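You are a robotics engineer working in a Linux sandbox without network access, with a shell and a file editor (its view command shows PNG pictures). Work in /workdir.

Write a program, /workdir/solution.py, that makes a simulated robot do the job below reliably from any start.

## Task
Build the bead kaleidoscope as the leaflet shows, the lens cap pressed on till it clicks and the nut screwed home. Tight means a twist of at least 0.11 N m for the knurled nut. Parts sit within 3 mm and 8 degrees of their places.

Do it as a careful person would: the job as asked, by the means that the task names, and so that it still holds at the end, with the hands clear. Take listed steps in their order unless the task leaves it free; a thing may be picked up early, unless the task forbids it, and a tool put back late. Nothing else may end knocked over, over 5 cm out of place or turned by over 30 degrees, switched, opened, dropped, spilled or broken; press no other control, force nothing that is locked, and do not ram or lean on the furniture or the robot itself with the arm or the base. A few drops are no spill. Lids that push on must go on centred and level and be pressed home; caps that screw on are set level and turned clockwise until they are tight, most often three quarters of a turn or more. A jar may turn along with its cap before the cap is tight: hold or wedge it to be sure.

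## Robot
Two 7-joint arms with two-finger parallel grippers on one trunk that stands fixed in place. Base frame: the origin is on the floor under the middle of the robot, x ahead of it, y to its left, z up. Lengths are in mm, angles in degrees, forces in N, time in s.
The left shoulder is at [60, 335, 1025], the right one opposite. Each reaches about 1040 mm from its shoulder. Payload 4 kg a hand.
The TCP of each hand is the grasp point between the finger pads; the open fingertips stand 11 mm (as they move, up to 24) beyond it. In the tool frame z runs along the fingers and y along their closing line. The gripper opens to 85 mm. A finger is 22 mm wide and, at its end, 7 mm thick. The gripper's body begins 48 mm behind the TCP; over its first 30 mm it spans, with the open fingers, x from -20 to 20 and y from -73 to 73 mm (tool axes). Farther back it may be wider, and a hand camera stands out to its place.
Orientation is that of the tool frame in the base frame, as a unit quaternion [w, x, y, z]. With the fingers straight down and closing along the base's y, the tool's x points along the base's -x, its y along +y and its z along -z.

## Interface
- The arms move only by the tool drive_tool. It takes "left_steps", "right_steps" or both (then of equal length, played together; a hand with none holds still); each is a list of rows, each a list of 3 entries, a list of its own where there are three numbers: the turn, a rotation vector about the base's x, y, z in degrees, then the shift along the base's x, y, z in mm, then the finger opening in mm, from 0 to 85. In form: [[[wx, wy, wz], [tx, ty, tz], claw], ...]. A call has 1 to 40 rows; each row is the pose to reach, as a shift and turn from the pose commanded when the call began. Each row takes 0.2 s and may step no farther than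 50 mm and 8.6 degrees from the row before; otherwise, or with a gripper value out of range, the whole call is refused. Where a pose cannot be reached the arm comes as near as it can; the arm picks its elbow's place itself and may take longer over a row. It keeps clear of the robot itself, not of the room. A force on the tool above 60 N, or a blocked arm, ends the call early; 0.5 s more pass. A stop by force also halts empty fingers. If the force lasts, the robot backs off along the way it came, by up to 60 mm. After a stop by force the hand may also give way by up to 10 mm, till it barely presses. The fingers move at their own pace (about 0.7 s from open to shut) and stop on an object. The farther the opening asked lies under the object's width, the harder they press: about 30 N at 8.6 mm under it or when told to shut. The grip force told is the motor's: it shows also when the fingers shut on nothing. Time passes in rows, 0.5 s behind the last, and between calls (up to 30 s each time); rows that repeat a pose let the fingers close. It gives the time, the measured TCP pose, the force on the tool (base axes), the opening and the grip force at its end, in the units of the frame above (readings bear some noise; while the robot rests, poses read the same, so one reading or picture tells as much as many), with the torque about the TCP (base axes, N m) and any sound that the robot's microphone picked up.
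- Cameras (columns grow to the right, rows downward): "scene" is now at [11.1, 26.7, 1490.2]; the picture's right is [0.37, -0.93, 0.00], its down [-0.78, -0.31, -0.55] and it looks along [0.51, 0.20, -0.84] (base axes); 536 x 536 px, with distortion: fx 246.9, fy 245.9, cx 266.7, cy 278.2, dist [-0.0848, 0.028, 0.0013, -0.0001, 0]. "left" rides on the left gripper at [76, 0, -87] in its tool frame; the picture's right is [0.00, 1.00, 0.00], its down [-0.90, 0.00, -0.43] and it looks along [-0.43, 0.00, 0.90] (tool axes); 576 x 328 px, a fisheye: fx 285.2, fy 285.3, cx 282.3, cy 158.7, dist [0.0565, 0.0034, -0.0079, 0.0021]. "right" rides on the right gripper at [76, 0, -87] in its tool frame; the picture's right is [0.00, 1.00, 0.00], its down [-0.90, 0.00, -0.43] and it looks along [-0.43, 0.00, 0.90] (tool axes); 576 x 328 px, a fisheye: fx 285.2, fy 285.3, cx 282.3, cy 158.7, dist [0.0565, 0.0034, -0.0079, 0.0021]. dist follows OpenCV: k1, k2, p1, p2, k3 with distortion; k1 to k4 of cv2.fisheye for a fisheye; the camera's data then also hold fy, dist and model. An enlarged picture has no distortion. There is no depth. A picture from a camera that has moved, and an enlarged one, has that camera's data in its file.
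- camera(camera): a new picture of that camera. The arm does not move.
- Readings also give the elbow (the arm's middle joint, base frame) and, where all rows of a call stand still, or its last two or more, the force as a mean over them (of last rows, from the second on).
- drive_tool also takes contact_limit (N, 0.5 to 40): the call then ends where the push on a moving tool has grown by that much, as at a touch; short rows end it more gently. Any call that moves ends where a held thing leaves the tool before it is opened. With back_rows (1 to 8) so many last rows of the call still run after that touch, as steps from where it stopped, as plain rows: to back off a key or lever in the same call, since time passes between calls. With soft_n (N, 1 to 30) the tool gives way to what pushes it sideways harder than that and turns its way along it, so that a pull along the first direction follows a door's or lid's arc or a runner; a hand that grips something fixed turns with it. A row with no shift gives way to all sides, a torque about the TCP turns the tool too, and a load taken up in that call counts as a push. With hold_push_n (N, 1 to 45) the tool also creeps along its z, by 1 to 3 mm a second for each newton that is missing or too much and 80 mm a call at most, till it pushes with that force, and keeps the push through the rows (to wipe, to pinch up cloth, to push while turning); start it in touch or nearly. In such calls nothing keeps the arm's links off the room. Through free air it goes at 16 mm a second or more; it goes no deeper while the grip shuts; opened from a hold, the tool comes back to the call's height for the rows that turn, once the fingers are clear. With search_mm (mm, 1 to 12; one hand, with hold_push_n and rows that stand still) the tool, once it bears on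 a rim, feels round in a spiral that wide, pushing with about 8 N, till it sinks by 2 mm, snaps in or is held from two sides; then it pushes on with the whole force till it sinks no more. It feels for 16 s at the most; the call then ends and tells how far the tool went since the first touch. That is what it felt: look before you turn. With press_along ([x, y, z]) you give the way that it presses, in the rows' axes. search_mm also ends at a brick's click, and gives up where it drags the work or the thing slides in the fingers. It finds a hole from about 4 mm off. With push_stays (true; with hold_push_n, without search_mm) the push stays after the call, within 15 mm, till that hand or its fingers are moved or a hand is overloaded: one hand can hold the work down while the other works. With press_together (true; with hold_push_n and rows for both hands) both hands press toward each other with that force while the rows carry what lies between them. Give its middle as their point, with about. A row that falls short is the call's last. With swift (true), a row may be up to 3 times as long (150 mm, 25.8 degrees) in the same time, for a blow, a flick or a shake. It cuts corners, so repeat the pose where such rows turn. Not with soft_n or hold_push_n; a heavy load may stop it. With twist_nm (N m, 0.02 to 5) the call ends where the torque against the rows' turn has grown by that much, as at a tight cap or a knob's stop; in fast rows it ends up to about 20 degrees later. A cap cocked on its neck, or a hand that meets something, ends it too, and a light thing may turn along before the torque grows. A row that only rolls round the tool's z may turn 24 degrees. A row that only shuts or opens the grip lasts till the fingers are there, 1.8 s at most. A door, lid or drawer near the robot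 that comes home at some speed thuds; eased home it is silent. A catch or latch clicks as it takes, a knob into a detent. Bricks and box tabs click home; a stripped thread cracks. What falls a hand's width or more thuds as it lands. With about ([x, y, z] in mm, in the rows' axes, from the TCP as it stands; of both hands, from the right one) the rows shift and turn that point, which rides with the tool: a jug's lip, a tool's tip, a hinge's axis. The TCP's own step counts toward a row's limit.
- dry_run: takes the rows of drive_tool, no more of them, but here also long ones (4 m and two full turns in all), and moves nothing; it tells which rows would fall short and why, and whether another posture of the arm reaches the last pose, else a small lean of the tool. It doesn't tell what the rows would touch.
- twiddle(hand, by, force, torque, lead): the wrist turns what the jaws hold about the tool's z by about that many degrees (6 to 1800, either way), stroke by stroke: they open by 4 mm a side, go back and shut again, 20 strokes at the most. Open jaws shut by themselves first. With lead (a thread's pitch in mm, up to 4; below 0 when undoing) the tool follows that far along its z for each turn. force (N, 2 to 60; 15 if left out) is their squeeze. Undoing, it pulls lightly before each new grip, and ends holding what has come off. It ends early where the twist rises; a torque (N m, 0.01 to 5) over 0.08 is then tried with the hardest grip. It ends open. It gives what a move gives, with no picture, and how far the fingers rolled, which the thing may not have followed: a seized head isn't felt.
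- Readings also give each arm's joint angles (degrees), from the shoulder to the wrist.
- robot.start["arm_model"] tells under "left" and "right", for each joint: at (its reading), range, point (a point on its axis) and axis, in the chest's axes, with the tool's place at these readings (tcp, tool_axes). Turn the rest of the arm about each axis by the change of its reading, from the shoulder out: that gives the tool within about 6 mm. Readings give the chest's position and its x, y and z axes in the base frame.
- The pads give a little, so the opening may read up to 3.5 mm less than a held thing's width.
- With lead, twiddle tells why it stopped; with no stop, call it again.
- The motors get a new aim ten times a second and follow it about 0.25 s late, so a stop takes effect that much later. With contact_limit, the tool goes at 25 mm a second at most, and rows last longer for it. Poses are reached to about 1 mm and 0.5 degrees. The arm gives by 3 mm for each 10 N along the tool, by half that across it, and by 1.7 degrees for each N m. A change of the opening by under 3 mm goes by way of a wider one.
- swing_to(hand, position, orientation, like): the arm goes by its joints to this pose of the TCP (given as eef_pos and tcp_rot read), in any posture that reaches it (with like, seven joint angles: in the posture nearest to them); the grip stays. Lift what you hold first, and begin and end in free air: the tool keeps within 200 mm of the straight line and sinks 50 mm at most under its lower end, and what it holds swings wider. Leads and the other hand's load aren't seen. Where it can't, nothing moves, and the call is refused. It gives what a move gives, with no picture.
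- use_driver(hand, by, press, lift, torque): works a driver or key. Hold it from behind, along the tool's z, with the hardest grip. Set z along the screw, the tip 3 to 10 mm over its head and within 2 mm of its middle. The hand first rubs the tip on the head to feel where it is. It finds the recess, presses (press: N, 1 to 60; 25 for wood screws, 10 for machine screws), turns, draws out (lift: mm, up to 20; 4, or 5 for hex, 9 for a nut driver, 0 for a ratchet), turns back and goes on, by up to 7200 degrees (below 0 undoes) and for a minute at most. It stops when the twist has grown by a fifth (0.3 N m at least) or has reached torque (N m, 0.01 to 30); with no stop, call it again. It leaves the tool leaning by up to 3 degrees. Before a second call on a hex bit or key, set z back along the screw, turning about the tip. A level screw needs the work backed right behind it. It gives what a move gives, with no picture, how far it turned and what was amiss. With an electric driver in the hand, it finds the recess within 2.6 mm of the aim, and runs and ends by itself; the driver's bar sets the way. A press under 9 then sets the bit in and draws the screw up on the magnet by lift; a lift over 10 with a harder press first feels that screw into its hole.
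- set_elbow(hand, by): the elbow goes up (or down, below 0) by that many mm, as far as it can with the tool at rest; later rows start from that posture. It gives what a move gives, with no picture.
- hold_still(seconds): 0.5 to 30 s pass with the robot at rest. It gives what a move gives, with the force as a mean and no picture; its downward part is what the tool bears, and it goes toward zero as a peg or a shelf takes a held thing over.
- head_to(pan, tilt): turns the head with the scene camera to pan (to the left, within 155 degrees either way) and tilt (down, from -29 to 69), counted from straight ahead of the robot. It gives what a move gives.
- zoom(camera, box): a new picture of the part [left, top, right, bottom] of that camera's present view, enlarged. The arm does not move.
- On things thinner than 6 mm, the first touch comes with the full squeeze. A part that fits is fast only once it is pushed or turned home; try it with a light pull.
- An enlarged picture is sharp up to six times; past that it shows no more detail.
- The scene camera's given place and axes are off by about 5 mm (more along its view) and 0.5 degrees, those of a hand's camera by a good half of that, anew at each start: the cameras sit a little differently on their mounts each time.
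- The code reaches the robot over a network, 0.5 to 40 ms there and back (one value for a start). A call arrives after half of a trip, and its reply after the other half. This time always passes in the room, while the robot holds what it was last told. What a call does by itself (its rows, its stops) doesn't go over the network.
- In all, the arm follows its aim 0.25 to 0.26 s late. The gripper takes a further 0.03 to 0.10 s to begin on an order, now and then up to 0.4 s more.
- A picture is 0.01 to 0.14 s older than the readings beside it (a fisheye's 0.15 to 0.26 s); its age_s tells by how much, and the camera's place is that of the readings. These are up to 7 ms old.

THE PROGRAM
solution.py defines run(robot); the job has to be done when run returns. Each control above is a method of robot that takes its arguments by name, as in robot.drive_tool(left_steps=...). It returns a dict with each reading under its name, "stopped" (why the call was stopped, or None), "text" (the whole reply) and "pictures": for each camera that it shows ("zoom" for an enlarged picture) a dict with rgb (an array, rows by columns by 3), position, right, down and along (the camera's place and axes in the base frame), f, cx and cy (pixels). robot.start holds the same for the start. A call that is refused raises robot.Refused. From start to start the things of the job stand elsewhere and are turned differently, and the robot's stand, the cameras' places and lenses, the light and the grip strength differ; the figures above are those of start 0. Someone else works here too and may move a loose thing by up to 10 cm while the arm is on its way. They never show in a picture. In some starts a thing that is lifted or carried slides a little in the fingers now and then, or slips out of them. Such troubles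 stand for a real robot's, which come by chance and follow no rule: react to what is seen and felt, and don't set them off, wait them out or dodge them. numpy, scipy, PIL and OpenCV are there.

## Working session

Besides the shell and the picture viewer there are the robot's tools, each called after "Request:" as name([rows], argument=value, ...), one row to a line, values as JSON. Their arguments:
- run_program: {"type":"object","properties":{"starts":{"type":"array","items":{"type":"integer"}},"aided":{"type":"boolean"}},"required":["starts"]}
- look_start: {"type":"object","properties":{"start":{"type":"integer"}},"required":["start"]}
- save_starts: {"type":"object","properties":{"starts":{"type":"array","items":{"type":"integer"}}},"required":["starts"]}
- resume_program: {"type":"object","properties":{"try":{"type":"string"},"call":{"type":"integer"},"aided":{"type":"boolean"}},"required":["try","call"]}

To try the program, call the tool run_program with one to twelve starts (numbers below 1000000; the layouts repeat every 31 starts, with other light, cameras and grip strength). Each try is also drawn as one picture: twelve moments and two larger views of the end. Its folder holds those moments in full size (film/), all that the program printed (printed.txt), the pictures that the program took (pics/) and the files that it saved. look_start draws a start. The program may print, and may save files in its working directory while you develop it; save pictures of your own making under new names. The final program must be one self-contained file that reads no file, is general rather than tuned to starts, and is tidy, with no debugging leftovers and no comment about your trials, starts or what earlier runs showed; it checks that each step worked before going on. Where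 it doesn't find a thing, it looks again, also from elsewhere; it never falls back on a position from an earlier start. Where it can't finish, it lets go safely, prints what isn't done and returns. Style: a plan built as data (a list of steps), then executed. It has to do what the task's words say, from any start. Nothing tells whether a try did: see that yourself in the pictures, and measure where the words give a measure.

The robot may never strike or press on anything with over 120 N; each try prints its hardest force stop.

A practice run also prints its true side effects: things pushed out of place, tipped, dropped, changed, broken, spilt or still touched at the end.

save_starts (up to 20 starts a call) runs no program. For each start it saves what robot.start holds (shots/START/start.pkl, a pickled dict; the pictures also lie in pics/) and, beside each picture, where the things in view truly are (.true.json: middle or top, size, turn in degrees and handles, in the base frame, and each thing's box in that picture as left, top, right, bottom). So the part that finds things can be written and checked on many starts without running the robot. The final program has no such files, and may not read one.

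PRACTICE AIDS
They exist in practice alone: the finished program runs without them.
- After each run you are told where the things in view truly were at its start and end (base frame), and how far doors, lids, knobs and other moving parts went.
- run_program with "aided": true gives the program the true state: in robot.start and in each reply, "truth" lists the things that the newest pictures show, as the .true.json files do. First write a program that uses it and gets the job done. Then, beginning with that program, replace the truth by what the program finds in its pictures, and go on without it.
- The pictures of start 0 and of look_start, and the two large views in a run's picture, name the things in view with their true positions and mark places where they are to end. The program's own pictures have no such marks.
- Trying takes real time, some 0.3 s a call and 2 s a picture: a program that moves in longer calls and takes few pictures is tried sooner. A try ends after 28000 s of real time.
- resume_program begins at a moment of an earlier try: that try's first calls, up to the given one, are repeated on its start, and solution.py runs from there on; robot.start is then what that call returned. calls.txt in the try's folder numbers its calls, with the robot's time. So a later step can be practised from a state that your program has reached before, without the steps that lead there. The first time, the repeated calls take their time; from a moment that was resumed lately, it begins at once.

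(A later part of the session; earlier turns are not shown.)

```bash
cd /workdir/dev; cat src/60_builder.py; cat spy.py; cat mk.sh; cat lib.py
```

```text
# ---------------------------------------------------------------- the work

BUILDER_POSTURE = [0, 10, 0, 100, 0, 45, 0]
HOLDER_POSTURE = [45, 65, 0, 90, 0, -40, 0]
HOLDER_PITCH = 68.0
SURVEYS = [[(-230, 0), (-75, -10), (80, -10), (215, 0)],          # places to look at, in the board's frame
           [(260, -100), (100, -120), (-60, -120), (-220, -120), (-370, -60)],
           [(-370, 90), (-170, 90), (0, 90), (170, 90), (350, 50)]]
NUT_LEAD, NUT_TWIST = 1.0, 0.16


@dataclass
class Load:
    """A part in the fingers, and its pose in the tool frame."""
    part: Part
    pose: Pose
    grasp: Grasp


class Builder:
    """The left hand builds and looks; the right hand holds the tube against the nut's twist."""

    def __init__(self, robot):
        self.robot = robot
        self.hand, self.holder = Hand(robot, "left"), Hand(robot, "right")
        self.eye = Eye(self.hand)
        self.bench, self.load, self.holder_rest = None, None, None
        self.clicked, self.twist = False, 0.0

    # ------------------------------------------------ getting about

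    def lowest_point(self, tool):
        points = [tool(hand_bulk(round(self.hand.width)))]
        if self.load:
            points.append((tool * self.load.pose)(self.load.part.hull()))
        return np.vstack(points)[:, 2].min()

    def raised(self, tool):
        """The pose lifted, if need be, till hand and load pass over everything."""
        lack = self.bench.board.at[2] + CLEAR_HEIGHT - self.lowest_point(tool)
        return self.hand.within_reach(tool.shifted(max(lack, 0) * UP))

    def travel(self, goal):
        """Up, then across to a pose that is high enough, turning the wrist by way of straight ahead."""
        hand = self.hand
        top = self.raised(hand.aim)
        if top.at[2] > hand.aim.at[2] + 12:
            hand.go(top)
        twists = [wrap(tool_yaw(pose) - hand.azimuth(pose.at)) for pose in (hand.aim, goal)]
        if abs(twists[1] - twists[0]) > 120:
            hand.go(hand.within_reach(hand.aim.turned(-twists[0], hand.aim.at)))
        hand.go(goal)

    def over(self, point, height, behind):
        """The tool's pose with its camera looking straight down from above and behind a point."""
        ahead = self.hand.azimuth(point)
        yaw = ahead + np.clip(wrap(self.bench.board.yaw + 90 - ahead), -35, 35)
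        axes = tool_frame(yaw, 25.5)
        return self.hand.within_reach(Pose(point + height * UP - behind * heading(yaw) - axes @ MOUNT.at, axes))

    # ------------------------------------------------ looking

    def overlook(self, point, half=175):
        """A picture from high above of the desk round a point."""
        if not self.load:
            self.hand.opening = 85.0
        self.travel(self.raised(self.over(point, 420, 60)))
        view = self.eye.zoom(point + half * np.array([heading(tool_yaw(self.hand.aim) + a) for a in range(0, 360, 90)]), 0)
        if self.load:
            view.hide((self.hand.pose * self.load.pose)(self.load.part.hull()))
        return view

    def note(self, views):
        return self.bench.note(views, self.load and self.load.part)

    def find(self, part):
        """Look where the part was last seen, then everywhere else."""
        bench = self.bench
        for _ in range(3):
            if part in bench.places and part in self.note([self.overlook(bench.places[part].at, 140)]):
                return
            bench.places.pop(part, None)
            if not any(part in self.note([self.overlook(bench.board([*spot, 0]))])
                       for survey in SURVEYS for spot in survey):
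                break
        raise Trouble(f"the {part.name} is nowhere to be seen")

    def look_closely(self, part):
        """The part's exact pose, from just above it."""
        guess = self.bench.places[part]
        view = self.eye.zoom(guess(part.hull()), 22)
        seen = self.bench.sight_tube(view, guess.at, 10) if part is TUBE else self.bench.sight_part(view, part, guess.at, 10)
        if not seen:
            self.bench.dismissed.append((part, guess.at))
            raise Trouble(f"the {part.name} is not where it was seen")
        pose = seen[1] if part is TUBE else fit([view], part.outline, seen[1], "xyc" if part is PRISM else "xy")
        self.bench.places[part] = pose
        return pose

    # ------------------------------------------------ taking and putting down

    def take(self, part):
        hand = self.hand
        self.find(part)
        grasp = choose_grasp(self.bench, hand, part)
        tool = grasp.tool(part, self.bench.places[part])
        standoff = (part.height - grasp.grip.low + 14) * UP
        hand.opening = grasp.opening
        self.travel(self.raised(tool))
        hand.go(hand.within_reach(tool.shifted(standoff)), contact_limit=6)
        pose = self.look_closely(part)
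        tool = grasp.tool(part, pose)
        hand.go(tool.shifted(standoff - 6 * UP))
        if hand.feel(tool.at - hand.aim.at, 3, 4):
            if hand.pose.at[2] > tool.at[2] + 3:
                raise Trouble(f"the fingers met something on their way down to the {part.name}")
            hand.move(hand.aim.shifted(UP))
        hand.set_fingers(part.width - 10)
        if abs(hand.width - part.width) > 3:
            raise Trouble(f"the fingers did not close on the {part.name}")
        in_tool = hand.pose.inverse() * pose
        in_tool.at[1] = (tool.inverse() * pose).at[1]
        self.load = Load(part, in_tool, grasp)
        del self.bench.places[part]
        hand.go(hand.aim.shifted(10 * UP), step=6)
        self.check_load()

    def check_load(self):
        if abs(self.hand.width - self.load.part.width) > 4:
            raise Trouble(f"the {self.load.part.name} slipped from the fingers")

    def release(self):
        self.hand.set_fingers(self.hand.width + 12)
        self.load = None

    def low_route(self, goal):
        """Poses that carry the load to goal as low as is safe, or None."""
        hand, load = self.hand, self.load
        if crowding(self.bench.gaps(goal(hand_bulk(load.grasp.opening)))) > 8 or not hand.reaches(goal):
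            return None
        bulk = np.vstack([hand_bulk(round(hand.width))[::3], load.pose(load.part.hull())])
        base = max(goal.at[2], hand.aim.at[2] - 10)
        for lift in (12, 30, 95, CLEAR_HEIGHT):
            ends = [Pose(np.append(pose.at[:2], base + lift), pose.axes) for pose in (hand.aim, goal)]
            way = between(*ends, np.linspace(0, 1, 14))
            if hand.reaches(*way) and all(self.bench.gaps(pose(bulk)).min() > 5 for pose in way):
                return ends
        return None

    def put_down(self):
        """Stand the load on a free place; the tube with its axle away from both arms."""
        hand, load = self.hand, self.load
        start = hand.aim * load.pose
        for spot in free_spots(self.bench, hand, load.part, start.at)[:150:3]:
            ahead = hand.azimuth(spot)
            yaw = tool_yaw(hand.aim) + self.axle_yaw(spot) - start.yaw if load.part is TUBE else ahead
            play = YAW_PLAY - load.grasp.grip.pitch
            twist = np.clip(wrap(yaw - ahead), -play, play)
            goal = hand.aim.turned(ahead + twist - tool_yaw(hand.aim), start.at).shifted(spot - start.at)
            route = self.low_route(goal)
            if route:
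                break
        else:
            raise Trouble(f"there is no free place for the {load.part.name}")
        hand.go(route[0], step=25)
        hand.go(route[1], step=25)
        hand.go(goal.shifted(10 * UP), step=25)
        hand.feel(-14 * UP, 1.2)
        self.bench.places[load.part] = standing(spot, (hand.pose * load.pose).yaw)
        self.release()

    def axle_yaw(self, at):
        return (self.hand.azimuth(at) + self.holder.azimuth(at)) / 2

    # ------------------------------------------------ putting a part on the tube

    def hover_pose(self):
        """The load above the axle's height, drawn back so that the camera sees past it to its seat."""
        hand, load, tube = self.hand, self.load, self.bench.places[TUBE]
        ahead = hand.azimuth(tube.at)
        yaw = ahead + np.clip(wrap(tube.yaw - ahead), -90, 90)
        back = max(load.part.radius, 12) + (10 if load.part.seat[0] else 23) + max(load.grasp.grip.pitch - 25, 0) / 3
        axes = turn([0, 0, yaw - tool_yaw(hand.aim)]) @ hand.aim.axes
        underside = tube([load.part.seat[0], 0, AXLE_HEIGHT + 14]) - back * heading(yaw)
        return Pose(underside - axes @ load.pose.at, axes)

    def measure_load(self, view):
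        load = self.load
        guess = self.hand.pose * load.pose
        sight = unit(guess([0, 0, load.part.height]) - view.pose.at)
        free = "xyzc" if load.part is PRISM else "xyz"
        poses = [fit([view], load.part.outline, nudge(view, load.part.outline, guess.shifted(slid * sight), 4), free)
                 for slid in (0, 4)]
        pose = max(poses, key=lambda there: view.match(load.part.outline.placed(there), 0.2))
        if view.match(load.part.outline.placed(pose), 0.2) < 0.4:
            raise Trouble(f"the {load.part.name} lies askew in the fingers")
        load.pose = self.hand.pose.inverse() * pose
        view.hide(pose(load.part.hull()))

    def measure_seat(self, view):
        """The foot of the axis that the load goes onto; None if the tube is not where it was."""
        bench, guess = self.bench, self.bench.places[TUBE]
        outline = bench.tube_outline(view, guess)
        tube = fit([view], outline, nudge(view, outline, guess, 4), "xyc")
        if bench.tube_match(view, tube) < 0.4 or abs(wrap(tube.yaw - guess.yaw)) > 15:
            return None
        bench.places[TUBE] = tube
        seat = self.load.part.seat[0]
        finer = fit([view], bench.axle_outline(view, tube) if seat else TUBE.outline, tube, "xy", (0.3, 0.15))
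        return (finer if flat(finer.at - tube.at) < 1.2 else tube)([seat, 0, 0])

    def line_up(self):
        """Measure load and seat in one picture. Returns the foot of the seat's axis."""
        for _ in range(3):
            self.travel(self.hover_pose())
            self.check_load()
            part, tube = self.load.part, self.bench.places[TUBE]
            load = (self.hand.pose * self.load.pose)(rings((min(part.radius, 20) + 4, part.height)).points)
            seat = rings((14, AXLE_HEIGHT), (14, BOSS_HEIGHT), x=AXLE_OFFSET) if part.seat[0] else rings((24, MOUTH_HEIGHT))
            view = self.eye.zoom(np.vstack([load, tube(seat.points)]))
            self.measure_load(view)
            foot = self.measure_seat(view)
            if foot is not None:
                return foot
            self.find(TUBE)
        raise Trouble("the tube cannot be made out from close by")

    def load_height(self, foot):
        return (self.hand.pose * self.load.pose).at[2] - foot[2]

    def lower(self, foot, entrance, deep_enough):
        """Bring the load over its seat and down till it rests. True if it got that deep."""
        hand = self.hand
        above = hand.pose.shifted(foot - (hand.pose * self.load.pose).at)
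        hand.go(above.shifted((AXLE_HEIGHT + 10) * UP), step=20)
        if not hand.move(above.shifted((entrance + 6) * UP), contact_limit=4):
            return False
        for _ in range(3):
            touched = hand.feel((self.load.part.seat[2] - 4 - self.load_height(foot)) * UP, 1.6)
            self.check_load()
            if not touched or self.load_height(foot) < deep_enough:
                return touched
        return False

    def mount(self, entrance, deep_enough):
        for _ in range(3):
            foot = self.line_up()
            if self.lower(foot, entrance, deep_enough):
                return foot
        raise Trouble(f"the {self.load.part.name} does not go into place")

    # ------------------------------------------------ the steps

    def survey(self, _):
        board = find_board(View(self.robot.start["pictures"]["scene"]))
        for pan in (0, 45, -45):
            if board is None:
                self.robot.head_to(pan=pan, tilt=50)
                board = find_board(View(self.robot.camera(camera="scene")["pictures"]["scene"]))
        if board is None:
            raise Trouble("the bead board is nowhere to be seen")
        self.bench = bench = Bench(board)
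        side = self.holder.azimuth(board.at) - 25
        self.holder_rest = Pose(self.holder.shoulder + 620 * heading(side), tool_frame(side, HOLDER_PITCH))
        self.holder.swing(self.holder_rest, HOLDER_POSTURE)
        self.hand.swing(self.over(board([*SURVEYS[0][0], 0]), 420, 60), BUILDER_POSTURE)
        views = [self.overlook(board([*spot, 0])) for spot in SURVEYS[0]]
        bench.board = fit(views, FELT_EDGE, board, "xyzc", (8, 4, 2, 1, 0.5))
        self.note(views)
        for part in (TUBE, *LOOSE_PARTS):
            if part not in bench.places:
                self.find(part)

    def stand_tube(self, part):
        if not self.tube_stands_well(part):
            self.take(part)
            self.put_down()

    def slide_on(self, part):
        self.take(part)
        entrance = AXLE_HEIGHT if part.seat[0] else MOUTH_HEIGHT
        self.mount(entrance, entrance - 15)
        self.release()

    def press_on(self, part):
        hand = self.hand
        self.take(part)
        hand.sounds = ""
        foot = self.mount(MOUTH_HEIGHT, MOUTH_HEIGHT - 3)
        hand.feel(-12 * UP, 0.6, 20)
        self.clicked = "snap" in hand.sounds or "click" in hand.sounds
        if not self.clicked and self.load_height(foot) > part.seat[2] + 2:
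            raise Trouble("the lens cap does not click home")
        hand.move(hand.pose.shifted(0.5 * UP))
        self.release()

    def screw_on(self, part):
        self.take(part)
        if self.load.grasp.grip.pitch:
            self.put_down()
            self.take(part)
        self.line_up()
        self.hold_tube()
        foot = self.mount(AXLE_HEIGHT, AXLE_HEIGHT - 2)
        self.run_down(foot)
        self.tighten()
        self.release()
        self.let_go_of_tube()

    def hold_tube(self):
        holder, tube = self.holder, self.bench.places[TUBE]
        axes = tool_frame(holder.azimuth(tube.at), HOLDER_PITCH)
        grip = Pose(tube([0, 0, 48]) - 8 * axes[:, 2], axes)
        holder.opening = 62.0
        holder.go(holder.within_reach(grip.shifted(-150 * axes[:, 2] + 60 * UP)))
        holder.go(grip.shifted(-70 * axes[:, 2]))
        holder.go(grip, contact_limit=5)
        holder.set_fingers(TUBE.width - 14)
        if abs(holder.width - TUBE.width) > 4:
            raise Trouble("the right hand did not get hold of the tube")

    def let_go_of_tube(self):
        holder = self.holder
        if np.linalg.norm(holder.pose.at - self.holder_rest.at) > 20:
            holder.set_fingers(62)
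            holder.move(holder.aim.shifted(-70 * holder.aim.axes[:, 2]), step=20)
            holder.move(holder.within_reach(holder.aim.shifted(-80 * holder.aim.axes[:, 2] + 60 * UP)))
            holder.move(self.holder_rest)

    def run_down(self, foot):
        """Spin the nut down the thread, stroke by stroke, till it meets the wheel."""
        hand = self.hand
        stroke = wrap(tool_yaw(hand.aim) - hand.azimuth(foot)) + 140
        turned = hand.roll(stroke, (hand.aim * self.load.pose).at, 8, NUT_LEAD, twist_nm=0.08)
        while not hand.stopped:
            if turned > 10 * 360:
                raise Trouble("the nut turns without getting tight")
            hand.set_fingers(NUT.width + 14)
            hand.roll(-290, hand.aim.at, 23)
            hand.set_fingers(NUT.width - 10)
            self.check_load()
            turned += hand.roll(290, hand.aim.at, 23, NUT_LEAD, twist_nm=0.08)

    def tighten(self):
        hand = self.hand
        for _ in range(12):
            hand.roll(2.5, hand.aim.at, 1.5)
            twists = []
            for _ in range(3):
                hand.drive([hand.aim])
                twists.append(hand.torque[2])
            self.twist = float(np.mean(twists))
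            if self.twist > NUT_TWIST:
                return
        raise Trouble("the nut does not get tight")

    def clear_hands(self, _):
        self.let_go_of_tube()
        self.travel(self.over(self.bench.places[TUBE].at, 420, 150))

    # ------------------------------------------------ the checks

    def all_found(self, _):
        return self.bench is not None and all(part in self.bench.places for part in (TUBE, *LOOSE_PARTS))

    def tube_stands_well(self, _):
        tube = self.bench.places.get(TUBE)
        if tube is None or abs(wrap(tube.yaw - self.axle_yaw(tube.at))) > 35:
            return False
        best = free_spots(self.bench, self.hand, TUBE, tube.at)[0]
        return spot_cost(self.bench, self.hand, TUBE, tube.at) < spot_cost(self.bench, self.hand, TUBE, best) + 3

    def is_seated(self, part):
        """Look at the tube from above: is the part on it, at its height?"""
        bench = self.bench
        if TUBE not in bench.places:
            self.find(TUBE)
        guess = bench.places[TUBE]
        self.travel(self.raised(self.hand.aim))
        self.hand.opening = 85.0
        self.travel(self.raised(self.over(guess([AXLE_OFFSET / 2, 0, 0]), 320, 10)))
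        view = self.eye.zoom(guess(np.vstack([FOOT.points, rings((38, 135), x=AXLE_OFFSET).points])), 10)
        bench.fitted.append(part)
        seen = bench.sight_tube(view, guess.at, 45)
        if seen and self.shows_at_seat(view, part, seen[1]):
            bench.places[TUBE] = seen[1]
            bench.places.pop(part, None)
            return True
        bench.fitted.pop()
        return False

    def shows_at_seat(self, view, part, tube):
        seat = tube * standing(part.seat)
        for pose in view.search(part.face, part.yaws, seat.at, 2.5, 1):
            pose = fit([view], part.outline, pose, "xyzc" if part is PRISM else "xyz")
            print("   seat", part.name, tube.inverse()(pose.at) - part.seat, view.match(part.face.placed(pose), 0.5))
            return (view.match(part.face.placed(pose), 0.5) > 0.6 and flat(pose.at - seat.at) < 3
                    and abs(pose.at[2] - seat.at[2]) < (12 if part is PRISM else 5))
        return False

    def is_tight(self, part):
        return self.twist > NUT_TWIST and self.is_seated(part)

    def hands_are_clear(self, _):
        return all(flat(hand.pose.at - self.bench.places[TUBE].at) > 100 for hand in (self.hand, self.holder))

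    def recover(self):
        """After a mishap: both hands let go safely and draw back."""
        if self.bench is None:
            return
        if self.holder_rest:
            self.let_go_of_tube()
        if self.load and abs(self.hand.width - self.load.part.width) < 4:
            self.travel(self.raised(self.hand.aim))
            self.put_down()
        self.release()
        self.travel(self.raised(self.hand.aim))


# ---------------------------------------------------------------- the plan

@dataclass
class Step:
    title: str
    do: object
    check: object
    part: Part = None
    tries: int = 5


PLAN = [
    Step("find the board and the parts", Builder.survey, Builder.all_found, tries=2),
    Step("stand the tube within easy reach", Builder.stand_tube, Builder.tube_stands_well, TUBE),
    Step("slide the mirror prism into the tube", Builder.slide_on, Builder.is_seated, PRISM),
    Step("press the lens cap on till it clicks", Builder.press_on, Builder.is_seated, CAP),
    Step("put the spacer collar on the axle", Builder.slide_on, Builder.is_seated, COLLAR),
    Step("put the blue wheel on the axle", Builder.slide_on, Builder.is_seated, BLUE_WHEEL),
    Step("put the red wheel on the axle", Builder.slide_on, Builder.is_seated, RED_WHEEL),
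    Step("screw the knurled nut home", Builder.screw_on, Builder.is_tight, NUT),
    Step("take both hands away", Builder.clear_hands, Builder.hands_are_clear),
]


def carry_out(builder, step):
    """Try a step till its check holds. True if it does."""
    mishaps = (Trouble, builder.robot.Refused)
    for _ in range(step.tries):
        try:
            try:
                step.do(builder, step.part)
            except mishaps as mishap:
                print(f"{step.title}: {mishap}")
                builder.recover()
            if step.check(builder, step.part):
                return True
        except mishaps as mishap:
            print(f"{step.title}: {mishap}")
    return False


def run(robot):
    builder = Builder(robot)
    for number, step in enumerate(PLAN):
        if not carry_out(builder, step):
            print("Not done:", "; ".join(left.title for left in PLAN[number:]))
            return
        print("Done:", step.title)


# ======== dev only
import pickle, time, sys, builtins
np.set_printoptions(precision=1, suppress=True, linewidth=200)
TRUTH = {}
NAMES = {TUBE: 'kaleidoscope tube', PRISM: 'mirror prism', CAP: 'lens cap', COLLAR: 'spacer collar', BLUE_WHEEL: 'blue bead wheel', RED_WHEEL: 'red bead wheel', NUT: 'knurled nut'}
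_log = open('trace.txt', 'w'); _t0 = time.time(); SPY = []
def log(*a):
    builtins.print('%3d %5.0f %4.0f' % (SPY[0].n, SPY[0].t, time.time() - _t0), *a, file=_log, flush=True)
def print(*a):
    log('##', *a)
    if not str(a[0]).startswith((' ', 'Done')): builtins.print(SPY[0].n, *[str(x)[:230] for x in a])
def tru(part):
    t = TRUTH.get(NAMES.get(part))
    if not t: return None
    at = np.array([*t['centre'][:2], t['foot_top_z'][0]], float)
    if part is PRISM: at -= 3.3 * heading(t['yaw'])
    if part is TUBE: at -= 1.85 * heading(t['yaw'])
    return at, t['yaw'], t['tilt']
class Spy:
    def __init__(s, r):
        s.r = r; s.start = r.start; s.Refused = r.Refused; s.n = 0; s.t = 0; s.take(r.start); SPY.append(s)
    def take(s, r):
        for t in r.get('truth', []): TRUTH[t['name']] = dict(t, seen=s.n)
        s.t = r.get('t', s.t)
    def __getattr__(s, name):
        def f(**kw):
            r = getattr(s.r, name)(**kw); s.n += 1; s.take(r)
            if name != 'zoom':
                h = 'right' if 'right_steps' in kw or kw.get('hand') == 'right' else 'left'
                log('      .', h[0], len(kw.get(h + '_steps', [])), *[(k[:5], v) for k, v in kw.items() if k in ('contact_limit', 'twist_nm')], r[h + '_eef_pos'], 'F', r[h + '_contact_force'], 'Tz', r[h + '_wrist_torque'][2],
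                    'w', r[h + '_gripper_width'], 'j', np.round(r[h + '_joint angles']).astype(int), (r['stopped'] or '')[:110], r.get('heard', ''))
            return r
        return f
_zoom = Eye.zoom
_count = [0]
def zoom(self, *a, **k):
    v = _zoom(self, *a, **k)
    lens = {k: x for k, x in v.lens.items() if k != 'rgb'}
    B = BUILDER[0]; st = None
    if B.bench: st = dict(board=(B.bench.board.at, B.bench.board.axes), fitted=[p.name for p in B.bench.fitted], places={p.name: (x.at, x.axes) for p, x in B.bench.places.items()},
                          load=B.load and (B.load.part.name, B.load.pose.at, B.load.pose.axes))
    pickle.dump(dict(lens=lens, png=cv2.imencode('.png', v.lens['rgb'])[1], at=v.pose.at, axes=v.pose.axes, tcp=(self.hand.pose.at, self.hand.pose.axes),
                     width=self.hand.width, truth=dict(TRUTH), call=self.hand.robot.n, state=st, by=sys._getframe(1).f_code.co_name), open('view%03d.pkl' % _count[0], 'wb'))
    log('view', _count[0], sys._getframe(1).f_code.co_name)
    _count[0] += 1
    return v
Eye.zoom = zoom
def after(cls, name, say):
    f = getattr(cls, name)
    def g(self, *a, **k):
        before = self.load and self.load.pose.at.copy() if cls is Builder else None
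        r = f(self, *a, **k); say(self, a, r, before); return r
    setattr(cls, name, g)
def err(part, pose):
    t = tru(part)
    return (pose.at, round(pose.yaw)) + ((('err', pose.at - t[0], round(wrap(pose.yaw - t[1], 120 if part is PRISM else 360)) if part in (TUBE, PRISM) else '', 'tilt', t[2]),) if t else ())
after(Builder, 'note', lambda s, a, r, b: log('noted', *[(p.name[:6], s.bench.places[p].at.round().astype(int)) for p in r]))
after(Builder, 'look_closely', lambda s, a, r, b: log('close', a[0].name, *err(a[0], r)))
after(Builder, 'take', lambda s, a, r, b: log('TOOK', a[0].name, s.load.grasp, s.load.pose.at))
after(Builder, 'measure_load', lambda s, a, r, b: log('load', s.load.pose.at, 'moved', s.load.pose.at - b, *err(s.load.part, s.hand.pose * s.load.pose)))
after(Builder, 'measure_seat', lambda s, a, r, b: log('seat', r, 'match %.2f' % s.bench.tube_match(a[0], s.bench.places[TUBE]), *err(TUBE, s.bench.places[TUBE])))
after(Builder, 'lower', lambda s, a, r, b: log('lowered', r, 'height %.1f' % s.load_height(a[0]), tru(s.load.part), tru(TUBE)))
after(Builder, 'is_seated', lambda s, a, r, b: log('SEATED', a[0].name, r, *err(TUBE, s.bench.places[TUBE]), tru(a[0])))
after(Builder, 'tighten', lambda s, a, r, b: log('twist', s.twist))
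for st in PLAN:
    st.do, st.check = getattr(Builder, st.do.__name__), getattr(Builder, st.check.__name__)
BUILDER = []
_init = Builder.__init__
def init(self, robot): BUILDER.append(self); _init(self, robot)
Builder.__init__ = init
_run = run
def run(robot):
    _run(Spy(robot)); builtins.print('twist %.2f click %s wall %.0f' % (BUILDER[0].twist, BUILDER[0].clicked, time.time() - _t0))
#!/bin/bash
cd /workdir/dev; if [ "$1" = final ]; then cat src/*.py > ../solution.py; else cat src/*.py spy.py $1 > ../solution.py; fi; python3 -m py_compile ../solution.py; python3 -m pyflakes ../solution.py 2>/dev/null | grep -v redefinition; date
import glob,os,json,pickle,sys,time
_d=os.path.dirname(os.path.abspath(__file__))
exec(''.join(open(f).read() for f in sorted(glob.glob(_d+'/src/*.py'))))
from PIL import Image
np.set_printoptions(precision=2,suppress=True,linewidth=170)
def load(path):
    p=json.load(open(path+'.json')); p={k:(np.array(v) if isinstance(v,list) else v) for k,v in p.items()}
    p['rgb']=np.array(Image.open(path+'.png').convert('RGB')); return p
def draw(view,outlines,sc=1,box=None,col=(255,0,0)):
    box=box or (0,0,view.rgb.shape[1],view.rgb.shape[0])
    im=cv2.resize(view.lens['rgb'][box[1]:box[3],box[0]:box[2]],None,fx=sc,fy=sc,interpolation=cv2.INTER_CUBIC).copy()
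    for o in outlines:
        for u in (view.project(o.points)-box[:2]+.5)*sc-.5:
            if np.abs(u).max()<1e4: cv2.circle(im,tuple(map(int,u.round())),1 if sc>1.5 else 0,col,-1)
    return im
def show(ims,cols,name='m'):
    h=max(i.shape[0] for i in ims);w=max(i.shape[1] for i in ims)
    M=np.zeros((h*((len(ims)+cols-1)//cols),w*cols,3),np.uint8)
    for k,i in enumerate(ims): M[k//cols*h:k//cols*h+i.shape[0],k%cols*w:k%cols*w+i.shape[1]]=i
    Image.fromarray(M).save('/workdir/pics/'+name+'.png')
def lv(path):
    d=pickle.load(open(path,'rb')); p=dict(d['lens']); p['rgb']=cv2.imdecode(d['png'],1)
    v=View(p,Pose(d['at'],d['axes'])); v.truth=d['truth']; v.tcp=Pose(*d['tcp']); v.width=d['width']; v.call=d.get('call'); [v.hide(v.tcp(f)) for f in finger_corners(v.width)]; return v
def true_pose(t):
    at=np.array([*t['centre'][:2],t['foot_top_z'][0]],float)
    if 'prism' in t['name']: at-=3.3*heading(t['yaw'])
    if 'tube' in t['name']: at-=1.85*heading(t['yaw'])
    return standing(at,t['yaw'])
```

Request:
run_program(starts=[0,1,2,5], aided=true)

```text
start 0: the program ran to its end; ended at 380 s after 182 calls; force stops 0; side effects: none; picture: runs/012_start0/film.png
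truly, at the start (base frame, mm): kaleidoscope tube middle [697.0, 292.0, 817.0], turned 35.0 degrees; mirror prism middle [635.0, 332.0, 778.0], turned 157.0 degrees; spacer collar middle [710.0, 368.0, 746.0], turned 74.0 degrees; blue bead wheel middle [823.0, 212.0, 747.0], turned 1.0 degrees; red bead wheel middle [741.0, 120.0, 747.0], turned -141.0 degrees; lens cap middle [590.0, 394.0, 745.0], turned 38.0 degrees; knurled nut middle [458.0, 442.0, 746.0], turned 115.0 degrees
truly, at the end (base frame, mm): kaleidoscope tube middle [658.0, 225.0, 817.0], turned 40.0 degrees; mirror prism middle [654.0, 222.0, 798.0], turned -165.0 degrees; spacer collar middle [679.0, 242.0, 844.0], turned 113.0 degrees; blue bead wheel middle [679.0, 242.0, 859.0], turned 50.0 degrees; red bead wheel middle [679.0, 242.0, 876.0], turned -84.0 degrees; lens cap middle [650.0, 330.0, 745.0], turned 44.0 degrees; knurled nut middle [679.0, 242.0, 893.0], turned -145.0 degrees; blue bead board middle [663.0, 325.0, 742.0], turned -47.0 degrees
52 press the lens cap on till it clicks: the lens cap is not where it was seen
twist 0.17 click False wall 920

start 1: the program ran to its end; ended at 629 s after 377 calls; force stops 0; side effects: none; picture: runs/012_start1/film.png
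truly, at the start (base frame, mm): kaleidoscope tube middle [730.0, 286.0, 817.0], turned -28.0 degrees; mirror prism middle [569.0, 420.0, 778.0], turned -25.0 degrees; spacer collar middle [774.0, 338.0, 746.0], turned 73.0 degrees; blue bead wheel middle [657.0, 218.0, 747.0], turned -147.0 degrees; red bead wheel middle [764.0, 124.0, 747.0], turned -174.0 degrees; lens cap middle [726.0, 398.0, 745.0], turned -71.0 degrees; knurled nut middle [676.0, 462.0, 746.0], turned -120.0 degrees; blue bead board middle [672.0, 311.0, 742.0], turned -45.0 degrees
truly, at the end (base frame, mm): kaleidoscope tube middle [568.0, 309.0, 817.0], turned -10.0 degrees; mirror prism middle [569.0, 308.0, 798.0], turned -40.0 degrees; spacer collar middle [594.0, 304.0, 844.0], turned 60.0 degrees; blue bead wheel middle [594.0, 304.0, 859.0], turned -122.0 degrees; red bead wheel middle [764.0, 124.0, 747.0], turned -174.0 degrees; lens cap middle [567.0, 309.0, 836.0], turned -114.0 degrees; knurled nut middle [676.0, 462.0, 746.0], turned -120.0 degrees; blue bead board middle [672.0, 311.0, 742.0], turned -45.0 degrees; kaleidoscope leaflet middle [894.0, 482.0, 863.0], turned -44.0 degrees
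68 press the lens cap on till it clicks: the left hand did not get through (out of reach)
114 press the lens cap on till it clicks: the lens cap is nowhere to be seen
166 put the spacer collar on the axle: the left hand did not get through (out of reach)
178 put the spacer collar on the axle: the left hand did not get through (out of reach)
205 put the blue wheel on the axle: the tube cannot be made out from close by
239 put the blue wheel on the axle: the tube cannot be made out from close by
273 put the blue wheel on the axle: the tube cannot be made out from close by
307 put the blue wheel on the axle: the tube cannot be made out from close by
348 put the red wheel on the axle: the left hand did not get through (out of reach)
354 put the red wheel on the axle: the left hand did not get through (out of reach)
360 put the red wheel on the axle: the left hand did not get through (out of reach)
366 put the red wheel on the axle: the left hand did not get through (out of reach)
372 put the red wheel on the axle: the left hand did not get through (out of reach)
377 Not done: put the red wheel on the axle; screw the knurled nut home; take both hands away
twist 0.00 click True wall 1785

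start 2: the program ran to its end; ended at 612 s after 325 calls; force stops 0; side effects: none; picture: runs/012_start2/film.png
truly, at the start (base frame, mm): kaleidoscope tube middle [549.0, 524.0, 817.0], turned 100.0 degrees; mirror prism middle [465.0, 363.0, 778.0], turned -146.0 degrees; spacer collar middle [694.0, 354.0, 746.0], turned -21.0 degrees; blue bead wheel middle [761.0, 177.0, 747.0], turned -54.0 degrees; red bead wheel middle [646.0, 238.0, 747.0], turned 79.0 degrees; lens cap middle [563.0, 409.0, 745.0], turned 58.0 degrees; knurled nut middle [625.0, 338.0, 746.0], turned 106.0 degrees; blue bead board middle [638.0, 335.0, 742.0], turned -49.0 degrees
truly, at the end (base frame, mm): kaleidoscope tube middle [560.0, 519.0, 817.0], turned 13.0 degrees; mirror prism middle [558.0, 516.0, 798.0], turned -107.0 degrees; spacer collar middle [586.0, 525.0, 844.0], turned -9.0 degrees; blue bead wheel middle [586.0, 524.0, 859.0], turned -24.0 degrees; red bead wheel middle [586.0, 524.0, 876.0], turned 103.0 degrees; lens cap middle [558.0, 518.0, 836.0], turned 62.0 degrees; knurled nut middle [586.0, 525.0, 893.0], turned -3.0 degrees; blue bead board middle [638.0, 335.0, 742.0], turned -49.0 degrees
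67 press the lens cap on till it clicks: the left hand did not get through (out of reach)
131 press the lens cap on till it clicks: the lens cap is nowhere to be seen
166 put the spacer collar on the axle: the left hand did not get through (out of reach)
180 put the spacer collar on the axle: the left hand did not get through (out of reach)
242 screw the knurled nut home: the knurled nut is not where it was seen
twist 0.18 click True wall 1685

start 5: the program ran to its end; ended at 389 s after 231 calls; force stops 0; side effects: none; picture: runs/012_start5/film.png
truly, at the start (base frame, mm): kaleidoscope tube middle [679.0, 403.0, 817.0], turned 121.0 degrees; mirror prism middle [596.0, 524.0, 778.0], turned -27.0 degrees; spacer collar middle [627.0, 499.0, 746.0], turned -26.0 degrees; blue bead wheel middle [842.0, 225.0, 747.0], turned -42.0 degrees; red bead wheel middle [782.0, 302.0, 747.0], turned -32.0 degrees; lens cap middle [603.0, 238.0, 745.0], turned 178.0 degrees; knurled nut middle [644.0, 173.0, 746.0], turned 159.0 degrees; blue bead board middle [667.0, 307.0, 742.0], turned -42.0 degrees; kaleidoscope leaflet middle [870.0, 536.0, 863.0], turned -44.0 degrees
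truly, at the end (base frame, mm): kaleidoscope tube middle [637.0, 366.0, 817.0], turned 5.0 degrees; mirror prism middle [639.0, 365.0, 798.0], turned -7.0 degrees; spacer collar middle [606.0, 407.0, 745.0], turned 0.0 degrees; blue bead wheel middle [842.0, 225.0, 747.0], turned -42.0 degrees; red bead wheel middle [782.0, 302.0, 747.0], turned -32.0 degrees; lens cap middle [608.0, 241.0, 745.0], turned 138.0 degrees; knurled nut middle [644.0, 173.0, 746.0], turned 159.0 degrees; blue bead board middle [667.0, 307.0, 742.0], turned -42.0 degrees; kaleidoscope leaflet middle [870.0, 536.0, 863.0], turned -44.0 degrees
72 press the lens cap on till it clicks: the lens cap does not go into place
107 put the spacer collar on the axle: the tube cannot be made out from close by
182 put the spacer collar on the axle: the spacer collar is nowhere to be seen
214 put the spacer collar on the axle: the left hand did not get through (out of reach)
226 put the spacer collar on the axle: the left hand did not get through (out of reach)
231 Not done: put the spacer collar on the axle; put the blue wheel on the axle; put the red wheel on the axle; screw the knurled nut home; take both hands away
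twist 0.00 click False wall 1117
```

```bash
cd /workdir/runs/012_start0; ls | head -50; cut -c1-230 trace.txt | head -130
```

```text
calls.txt
film
film.png
pics
printed.txt
solution.py
trace.txt
view000.pkl
view001.pkl
view002.pkl
view003.pkl
view004.pkl
view005.pkl
view006.pkl
view007.pkl
view008.pkl
view009.pkl
view010.pkl
view011.pkl
view012.pkl
view013.pkl
view014.pkl
view015.pkl
view016.pkl
view017.pkl
view018.pkl
view019.pkl
view020.pkl
view021.pkl
view022.pkl
view023.pkl
view024.pkl
view025.pkl
view026.pkl
view027.pkl
view028.pkl
view029.pkl
  1    10    8       . r 0 [634.1, -91.3, 1024.8] F [0.7, 0.2, 0.1] Tz 0.0 w 85.2 j [ 50  27  38 126  20 -40 -28]  
  2    11   11       . r 2 [634.0, -90.5, 1025.2] F [-0.6, -0.7, 0.2] Tz -0.02 w 85.2 j [ 51  27  38 126  19 -39 -28]  
  3    16   15       . l 0 [434.3, 432.0, 1049.0] F [-0.2, 0.6, 0.2] Tz 0.01 w 85.1 j [-29  -1 -27 113  21  50 -52]  
  4    17   17       . l 2 [434.3, 431.8, 1049.8] F [-0.3, 0.2, -0.5] Tz 0.05 w 85.1 j [-30  -1 -26 113  20  50 -51]  
  5    18   18       . l 2 [434.2, 432.0, 1049.9] F [0.1, 1.1, -0.4] Tz -0.05 w 85.1 j [-30  -1 -26 113  20  50 -51]  
  6    18   29 view 0 overlook
  7    20   30       . l 7 [531.4, 317.7, 1049.0] F [0.9, -0.6, 0.2] Tz -0.02 w 85.1 j [-12  15 -33  97  34  61 -74]  
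  8    20   41 view 1 overlook
  9    22   42       . l 6 [626.9, 219.8, 1048.3] F [0.0, 0.8, -0.6] Tz -0.02 w 85.1 j [  0  29 -35  78  41  68 -71]  
 10    22   56 view 2 overlook
 11    24   58       . l 6 [724.0, 138.4, 1048.1] F [1.0, -0.1, -0.2] Tz 0.02 w 85.1 j [ 11  45 -34  50  46  78 -62]  
 12    24   68 view 3 overlook
 12    24   87 noted ('tube', array([698, 291, 740])) ('blue w', array([826, 211, 740])) ('red wh', array([744, 120, 740])) ('lens c', array([592, 393, 740])) ('knurle', array([460, 442, 740])) ('mirror', array([639, 329, 740])) (
 12    24   87 ## Done: find the board and the parts
 13    36   94       . l 7 [617.8, 242.8, 1049.0] F [0.4, -0.5, -0.9] Tz 0.0 w 85.1 j [ -4  28 -36  81  41  67 -72]  
 14    36  107 view 4 overlook
 14    36  109 noted ('tube', array([697, 290, 740])) ('blue w', array([825, 211, 740])) ('lens c', array([592, 392, 740])) ('mirror', array([640, 329, 740])) ('spacer', array([711, 367, 740]))
 15    40  111       . l 7 [695.0, 288.7, 932.5] F [-0.2, 0.7, -0.5] Tz -0.02 w 50.2 j [ -7  46 -34  67  39  66 -66]  
 16    41  112       . l 2 ('conta', 6) [694.7, 288.8, 936.9] F [-0.4, 0.1, 0.4] Tz 0.03 w 50.2 j [ -7  46 -34  67  39  67 -65]  
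 17    41  123 view 5 look_closely
 17    41  123 close tube [696.2 290.9 740. ] 11 ('err', array([0.7, 0. , 1. ]), -24, 'tilt', 0)
 18    42  124       . l 2 [694.5, 289.7, 929.9] F [-0.2, -0.4, -0.1] Tz -0.05 w 50.2 j [ -8  46 -34  68  39  66 -66]  
 19    48  130       . l 28 ('conta', 4) [693.9, 289.1, 848.8] F [-0.4, 0.1, -0.9] Tz 0.02 w 50.2 j [ -7  51 -31  74  43  56 -71]  
 20    49  134       . l 2 [693.8, 289.4, 848.8] F [-0.7, 0.6, 0.6] Tz -0.03 w 34.7 j [ -7  51 -31  74  43  56 -71]  
 21    51  136       . l 4 [693.9, 289.4, 859.1] F [-0.2, 0.6, -4.4] Tz 0.03 w 34.7 j [ -7  50 -31  73  42  57 -70]  
 21    51  136 TOOK tube Grasp(grip=Grip(pitch=15, low=84, cost=0), yaw=np.float64(395.72214355436245), opening=50.4) [-25.5   0.  105.8]
 22    52  137       . l 2 [694.0, 289.8, 861.1] F [-0.1, -0.4, -3.2] Tz 0.03 w 34.7 j [ -7  50 -31  73  42  58 -70]  
 23    53  139       . l 6 [655.9, 221.4, 861.3] F [-0.1, 0.7, -4.8] Tz 0.02 w 34.7 j [  2  48 -28  78  41  58 -83]  
 24    54  142       . l 2 [656.0, 221.6, 858.6] F [-0.2, -0.5, -5.0] Tz -0.02 w 34.7 j [  2  48 -28  78  41  58 -83]  
 25    57  144       . l 12 ('conta', 3.0) [656.0, 221.8, 849.0] F [-0.1, 0.6, -2.4] Tz -0.02 w 34.7 j [  2  48 -28  78  41  56 -84] stopped in row 11 (left hand): the force on the tool changed by as much as was asked; the command
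 26    58  145       . l 2 [656.0, 221.8, 849.1] F [0.1, -0.5, -0.1] Tz -0.03 w 47.5 j [  2  48 -28  78  41  56 -84]  
 26    58  146 ## Done: stand the tube within easy reach
 27    60  147       . l 5 [655.9, 221.6, 940.9] F [0.0, 0.1, 0.0] Tz 0.0 w 85.3 j [  1  42 -30  71  36  67 -77]  
 28    62  150       . l 7 [563.7, 277.3, 1049.1] F [-0.4, 0.6, -0.7] Tz -0.03 w 85.3 j [ -7  20 -34  92  37  63 -73]  
 29    62  160 view 6 overlook
 29    62  162 noted ('tube', array([659, 223, 740])) ('lens c', array([591, 393, 740])) ('mirror', array([639, 329, 740])) ('spacer', array([711, 367, 740]))
 30    65  165       . l 7 [633.5, 325.3, 932.8] F [0.4, -0.6, 0.1] Tz -0.01 w 36.2 j [-22  33 -38  98  44  38 -46]  
 31    69  169       . l 4 ('conta', 6) [633.8, 324.7, 858.7] F [0.7, -0.8, 0.5] Tz 0.02 w 36.2 j [-15  38 -27 103  52  26 -56]  
 32    69  181 view 7 look_closely
 32    69  181 close mirror prism [639.8 330.8 740. ] 37 ('err', array([1.8, 0.1, 1. ]), 0, 'tilt', 0)
 33    70  182       . l 2 [634.5, 326.8, 852.5] F [-0.1, -0.4, 0.0] Tz 0.01 w 36.2 j [-15  38 -27 103  53  25 -56]  
 34    72  184       . l 9 ('conta', 4) [634.1, 326.5, 826.7] F [-0.4, 0.8, 0.9] Tz 0.03 w 36.2 j [-13  40 -23 105  58  22 -61]  
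 35    74  188       . l 2 [634.2, 326.4, 827.0] F [-0.2, 0.4, 0.0] Tz -0.02 w 19.8 j [-13  40 -23 105  58  22 -61]  
 36    75  190       . l 4 [635.1, 326.6, 837.4] F [-0.7, 0.4, 0.0] Tz 0.0 w 19.8 j [-14  39 -25 104  56  23 -59]  
 36    75  190 TOOK mirror prism Grasp(grip=Grip(pitch=25, low=60, cost=0), yaw=np.float64(367.28335474546236), opening=35.8) [-30.9  -3.3  81.6]
 37    77  194       . l 7 [634.4, 326.2, 1006.3] F [0.5, -0.2, -0.5] Tz 0.0 w 19.8 j [-26  29 -44  91  36  48 -37]  
 38    79  197       . l 8 [627.5, 194.2, 998.5] F [0.0, -0.2, -0.2] Tz -0.01 w 19.8 j [ 10  34 -25  77  40  68 -85]  
 39    79  210 view 8 line_up
 39    79  210 load [-34.6  -3.2  83.4] moved [-3.7  0.1  1.8] [628.1 198.7 908.3] 69 ('err', array([-0.2, -0.9, -1.7]), -1, 'tilt', 0)
 39    79  211 seat [658.4 223.3 740. ] match 0.87 [658.5 223.3 740. ] 40 ('err', array([0.9, 0.5, 1. ]), 0, 'tilt', 0)
 40    81  213       . l 5 [657.9, 218.9, 996.9] F [0.8, -0.4, -0.9] Tz -0.02 w 19.8 j [  8  36 -24  73  40  68 -80]  
 41    84  217       . l 4 ('conta', 4) [656.9, 217.3, 934.1] F [-0.5, -0.4, -0.1] Tz 0.01 w 19.8 j [  8  40 -23  79  44  60 -86]  
 42    92  230       . l 40 ('conta', 3.0) [658.1, 218.5, 865.5] F [-0.3, 0.2, 0.3] Tz -0.01 w 19.8 j [ 10  44 -19  84  47  51 -92] stopped in row 34 (left hand): the force on the tool changed by as much as was asked; the commande
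 42    92  230 lowered True height 35.3 (array([658.2, 223.6, 777. ]), -170.0, 0) (array([657.6, 222.8, 739. ]), 40.0, 0)
 43    93  234       . l 2 [658.0, 218.5, 865.5] F [-0.2, -0.2, 0.0] Tz -0.03 w 31.5 j [ 10  44 -19  84  47  51 -92]  
 44    94  235       . l 4 [655.9, 219.1, 944.9] F [0.2, 0.8, -0.6] Tz 0.0 w 31.5 j [  9  38 -22  79  42  60 -85]  
 45    95  235       . l 2 [655.9, 219.0, 944.5] F [0.1, 0.4, 0.0] Tz 0.0 w 31.5 j [  9  38 -22  79  42  60 -85]  
 46    96  236       . l 4 [630.7, 214.3, 949.9] F [0.2, 0.1, 0.4] Tz -0.02 w 84.6 j [  4  33 -27  89  45  52 -76]  
 47    96  248 view 9 is_seated
 47    96  248 ##    seat mirror prism [-1.  -0.5  2.2] 0.96516114
 47    96  248 SEATED mirror prism True [658.9 223.2 740. ] 41 ('err', array([1.3, 0.4, 1. ]), 1, 'tilt', 0) (array([657.2, 222.9, 759. ]), -165.0, 0)
 47    96  248 ## Done: slide the mirror prism into the tube
 48    99  250       . l 8 [520.9, 334.3, 1047.9] F [-0.3, -0.5, -0.8] Tz -0.01 w 84.6 j [ -8  12 -26  99  31  59 -71]  
 49    99  263 view 10 overlook
 49    99  264 noted ('lens c', array([591, 393, 740])) ('knurle', array([460, 442, 740])) ('spacer', array([711, 367, 740]))
 50   102  266       . l 8 [586.8, 392.7, 933.3] F [0.6, 0.9, 0.1] Tz 0.0 w 56.6 j [-28  26 -32 106  34  31 -34]  
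 51   109  272       . l 6 ('conta', 6) [586.5, 393.2, 791.8] F [0.3, -0.1, -0.4] Tz 0.01 w 56.6 j [ -6  38   0 115  49   3 -52]  
 52   109  285 view 11 look_closely
 52   109  285 ## press the lens cap on till it clicks: the lens cap is not where it was seen
 53   110  286       . l 2 [586.5, 393.2, 791.8] F [-1.1, 0.4, 0.6] Tz 0.03 w 68.7 j [ -6  38   0 115  49   3 -52]  
 54   112  287       . l 7 [586.6, 391.6, 939.1] F [0.3, 0.5, 0.4] Tz -0.01 w 68.7 j [-30  26 -33 106  34  31 -34]  
 55   113  288       . l 2 [586.7, 391.5, 938.8] F [0.3, -0.7, 0.2] Tz -0.01 w 68.7 j [-30  26 -33 106  34  31 -34]  
 56   114  289       . l 2 [586.7, 391.5, 938.8] F [-0.2, 0.4, -0.6] Tz -0.01 w 68.7 j [-30  26 -33 106  34  31 -34]  
 57   116  291       . l 8 [631.4, 214.4, 948.6] F [-0.1, 0.4, -0.7] Tz 0.02 w 84.7 j [  7  32 -21  90  41  50 -74]  
 58   116  303 view 12 is_seated
 58   116  303 ##    seat lens cap [ 0.   0.1 -0.2] 0.8096321
 58   116  303 SEATED lens cap True [658.4 223.8 740. ] 40 ('err', array([0.8, 1. , 1. ]), 0, 'tilt', 0) (array([650., 330., 739.]), 44.0, 0)
 58   116  303 ## Done: press the lens cap on till it clicks
 59   118  305       . l 6 [638.3, 311.5, 1049.4] F [0.1, 0.3, 0.4] Tz -0.03 w 84.7 j [  0  27 -19  78  32  65 -65]  
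 60   118  314 view 13 overlook
 60   118  316 noted ('spacer', array([711, 368, 740]))
 61   121  318       . l 9 [706.1, 368.0, 933.3] F [-0.2, 0.5, 0.1] Tz 0.02 w 29.4 j [-24  40 -34  83  33  40 -21]  
 62   128  324       . l 6 ('conta', 6) [705.8, 367.0, 795.3] F [0.4, 0.0, 0.6] Tz -0.01 w 29.4 j [-17  50 -22  91  43  22 -32]  
 63   128  336 view 14 look_closely
 63   128  336 close spacer collar [710.2 367.8 740. ] 0 ('err', array([ 0.2, -0.2,  1. ]), '', 'tilt', 0)
 64   129  336       . l 2 [703.9, 366.8, 788.5] F [-0.3, -0.3, 1.0] Tz 0.0 w 29.4 j [-17  50 -21  91  44  20 -32]  
 65   131  338       . l 7 ('conta', 4) [705.3, 367.7, 767.7] F [0.0, 0.6, 0.7] Tz 0.01 w 29.4 j [-15  52 -19  91  44  18 -34]  
 66   132  339       . l 2 [705.1, 367.7, 767.6] F [-0.1, 0.2, -0.7] Tz 0.01 w 12.7 j [-15  52 -19  91  44  18 -34]  
 67   133  341       . l 4 [704.5, 367.9, 778.1] F [-0.1, 1.3, -0.1] Tz 0.01 w 12.7 j [-16  51 -20  91  44  19 -33]  
 67   133  341 TOOK spacer collar Grasp(grip=Grip(pitch=25, low=2, cost=0), yaw=np.float64(360.0), opening=29) [-6.9  0.  27.2]
 68   135  343       . l 7 [704.1, 366.6, 947.1] F [0.0, -0.6, 0.3] Tz 0.0 w 12.7 j [-24  39 -36  82  33  42 -21]  
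 69   137  348       . l 9 [658.4, 224.4, 938.3] F [0.3, -0.7, 0.5] Tz 0.03 w 12.7 j [ 20  37  -2  79  28  55 -76]  
 70   137  358 view 15 line_up
 70   137  359 load [-6.7 -0.2 27.1] moved [ 0.3 -0.2 -0.1] [662.3 228.  910.9] 40 ('err', array([ 0.3, -0. ,  0.9]), '', 'tilt', 0)
 70   137  359 seat [679.5 242.  740. ] match 0.49 [658.1 222.5 740. ] 42 ('err', array([ 0.5, -0.3,  1. ]), 2, 'tilt', 0)
 71   139  360       . l 3 [675.5, 238.1, 933.8] F [0.5, 0.2, 0.0] Tz 0.02 w 12.7 j [ 18  39  -2  77  28  54 -74]  
 72   140  361       . l 2 ('conta', 4) [675.4, 238.1, 929.7] F [0.9, -0.2, -0.2] Tz -0.02 w 12.7 j [ 18  39  -2  77  28  54 -74]  
 73   148  374       . l 40 ('conta', 3.0) [675.4, 238.6, 865.6] F [0.3, 0.4, 0.6] Tz -0.02 w 12.7 j [ 19  44   1  82  30  45 -78] stopped in row 40 (left hand): the force on the tool changed by as much as was asked; the commanded
 73   148  374 lowered True height 98.2 (array([679., 242., 837.]), 114.0, 0) (array([657.6, 222.8, 739. ]), 40.0, 0)
 74   149  378       . l 2 [675.5, 238.6, 865.5] F [0.5, -0.8, -0.1] Tz -0.01 w 24.8 j [ 19  44   1  82  30  45 -78]  
 75   151  379       . l 4 [673.6, 238.4, 945.6] F [0.4, -0.4, -0.1] Tz -0.02 w 24.8 j [ 18  38  -1  76  27  56 -73]  
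 76   152  379       . l 2 [673.5, 238.4, 945.1] F [0.1, 0.2, -0.1] Tz 0.01 w 24.8 j [ 18  38  -1  76  27  56 -73]  
 77   153  380       . l 5 [631.7, 212.8, 948.9] F [0.7, 0.7, 0.4] Tz -0.04 w 85.2 j [ 18  31  -5  89  30  46 -65]  
 78   153  390 view 16 is_seated
 78   153  391 ##    seat spacer collar [-0.7  0.2  2.6] 0.6370757
 78   153  391 SEATED spacer collar True [658.4 223.3 740. ] 40 ('err', array([0.8, 0.5, 1. ]), 0, 'tilt', 0) (array([679., 242., 837.]), 114.0, 0)
 78   153  391 ## Done: put the spacer collar on the axle
 79   155  392       . l 7 [741.7, 170.0, 1049.6] F [0.3, -0.1, -0.2] Tz -0.04 w 85.2 j [ 19  44  -6  46  24  74 -52]  
 80   155  402 view 17 overlook
 80   155  402 noted ('blue w', array([826, 212, 740])) ('red wh', array([744, 120, 740]))
 81   159  404       . l 9 [820.0, 212.1, 932.1] F [0.6, 0.3, 0.4] Tz -0.02 w 33.7 j [  0  54 -22  50  23  54 -10]  
 82   165  409       . l 6 ('conta', 6) [820.1, 212.5, 797.3] F [0.2, -0.1, -0.1] Tz 0.0 w 33.7 j [  1  62 -18  59  25  37 -13]  
 83   165  418 view 18 look_closely
 83   165  418 close blue wheel [823.4 211.9 740. ] 0 ('err', array([ 0.4, -0.1,  1. ]), '', 'tilt', 0)
 84   166  419       . l 2 [817.5, 212.4, 790.7] F [0.1, 0.8, 0.0] Tz -0.02 w 33.7 j [  1  62 -18  60  25  36 -14]  
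 85   168  420       . l 6 ('conta', 4) [817.3, 212.5, 774.8] F [0.3, 0.3, -0.7] Tz 0.0 w 33.7 j [  2  63 -17  60  25  35 -14]  
 86   169  423       . l 2 [817.2, 212.4, 774.9] F [-1.0, 0.1, 0.9] Tz -0.02 w 18.4 j [  1  63 -17  60  25  35 -14]  
 87   170  424       . l 4 [818.3, 212.8, 785.0] F [0.3, -0.3, 0.3] Tz -0.01 w 18.4 j [  1  62 -17  60  25  36 -14]  
 87   170  424 TOOK blue wheel Grasp(grip=Grip(pitch=25, low=8, cost=0), yaw=np.float64(350.0), opening=34) [-9.1 -0.  34.3]
 88   172  426       . l 7 [818.3, 211.1, 954.6] F [-0.8, -0.3, -0.5] Tz 0.03 w 18.4 j [  1  53 -23  48  22  57  -9]  
 89   175  429       . l 11 [638.1, 205.4, 945.7] F [0.9, 0.0, -1.3] Tz 0.02 w 18.4 j [ 24  35   1  82  27  54 -78]  
 90   175  437 view 19 line_up
 90   175  437 load [-9.8 -0.  34.8] moved [-0.7 -0.   0.6] [642.6 209.1 910. ] 50 ('err', array([ 0.6,  0.1, -0. ]), '', 'tilt', 0)
 90   175  437 seat [679.8 241.8 740. ] match 0.54 [658.3 223.  740. ] 41 ('err', array([0.8, 0.2, 1. ]), 1, 'tilt', 0)
 91   177  439       . l 5 [674.8, 237.2, 942.4] F [0.1, 1.0, 0.8] Tz 0.01 w 18.4 j [ 19  38   1  77  26  54 -72]  
 92   178  442       . l 2 ('conta', 4) [674.0, 237.5, 938.9] F [-0.1, -0.2, -1.0] Tz -0.03 w 18.4 j [ 19  38   1  78  26  54 -72]  
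 93   185  451       . l 35 ('conta', 3.0) [675.2, 238.1, 887.1] F [-0.2, 0.2, -0.2] Tz -0.03 w 18.4 j [ 20  42   2  81  27  47 -76] stopped in row 35 (left hand): the force on the tool changed by as much as was asked; the command
 93   185  451 lowered True height 111.4 (array([680., 242., 851.]), 51.0, 0) (array([657.6, 222.8, 739. ]), 40.0, 0)
 94   186  452       . l 2 [675.1, 238.0, 887.1] F [0.3, 0.1, -0.2] Tz -0.02 w 30.2 j [ 20  42   2  81  27  47 -76]  
 95   188  455       . l 4 [674.5, 237.6, 943.3] F [0.6, 0.2, 0.2] Tz 0.02 w 30.2 j [ 20  38   1  77  25  54 -72]  
```

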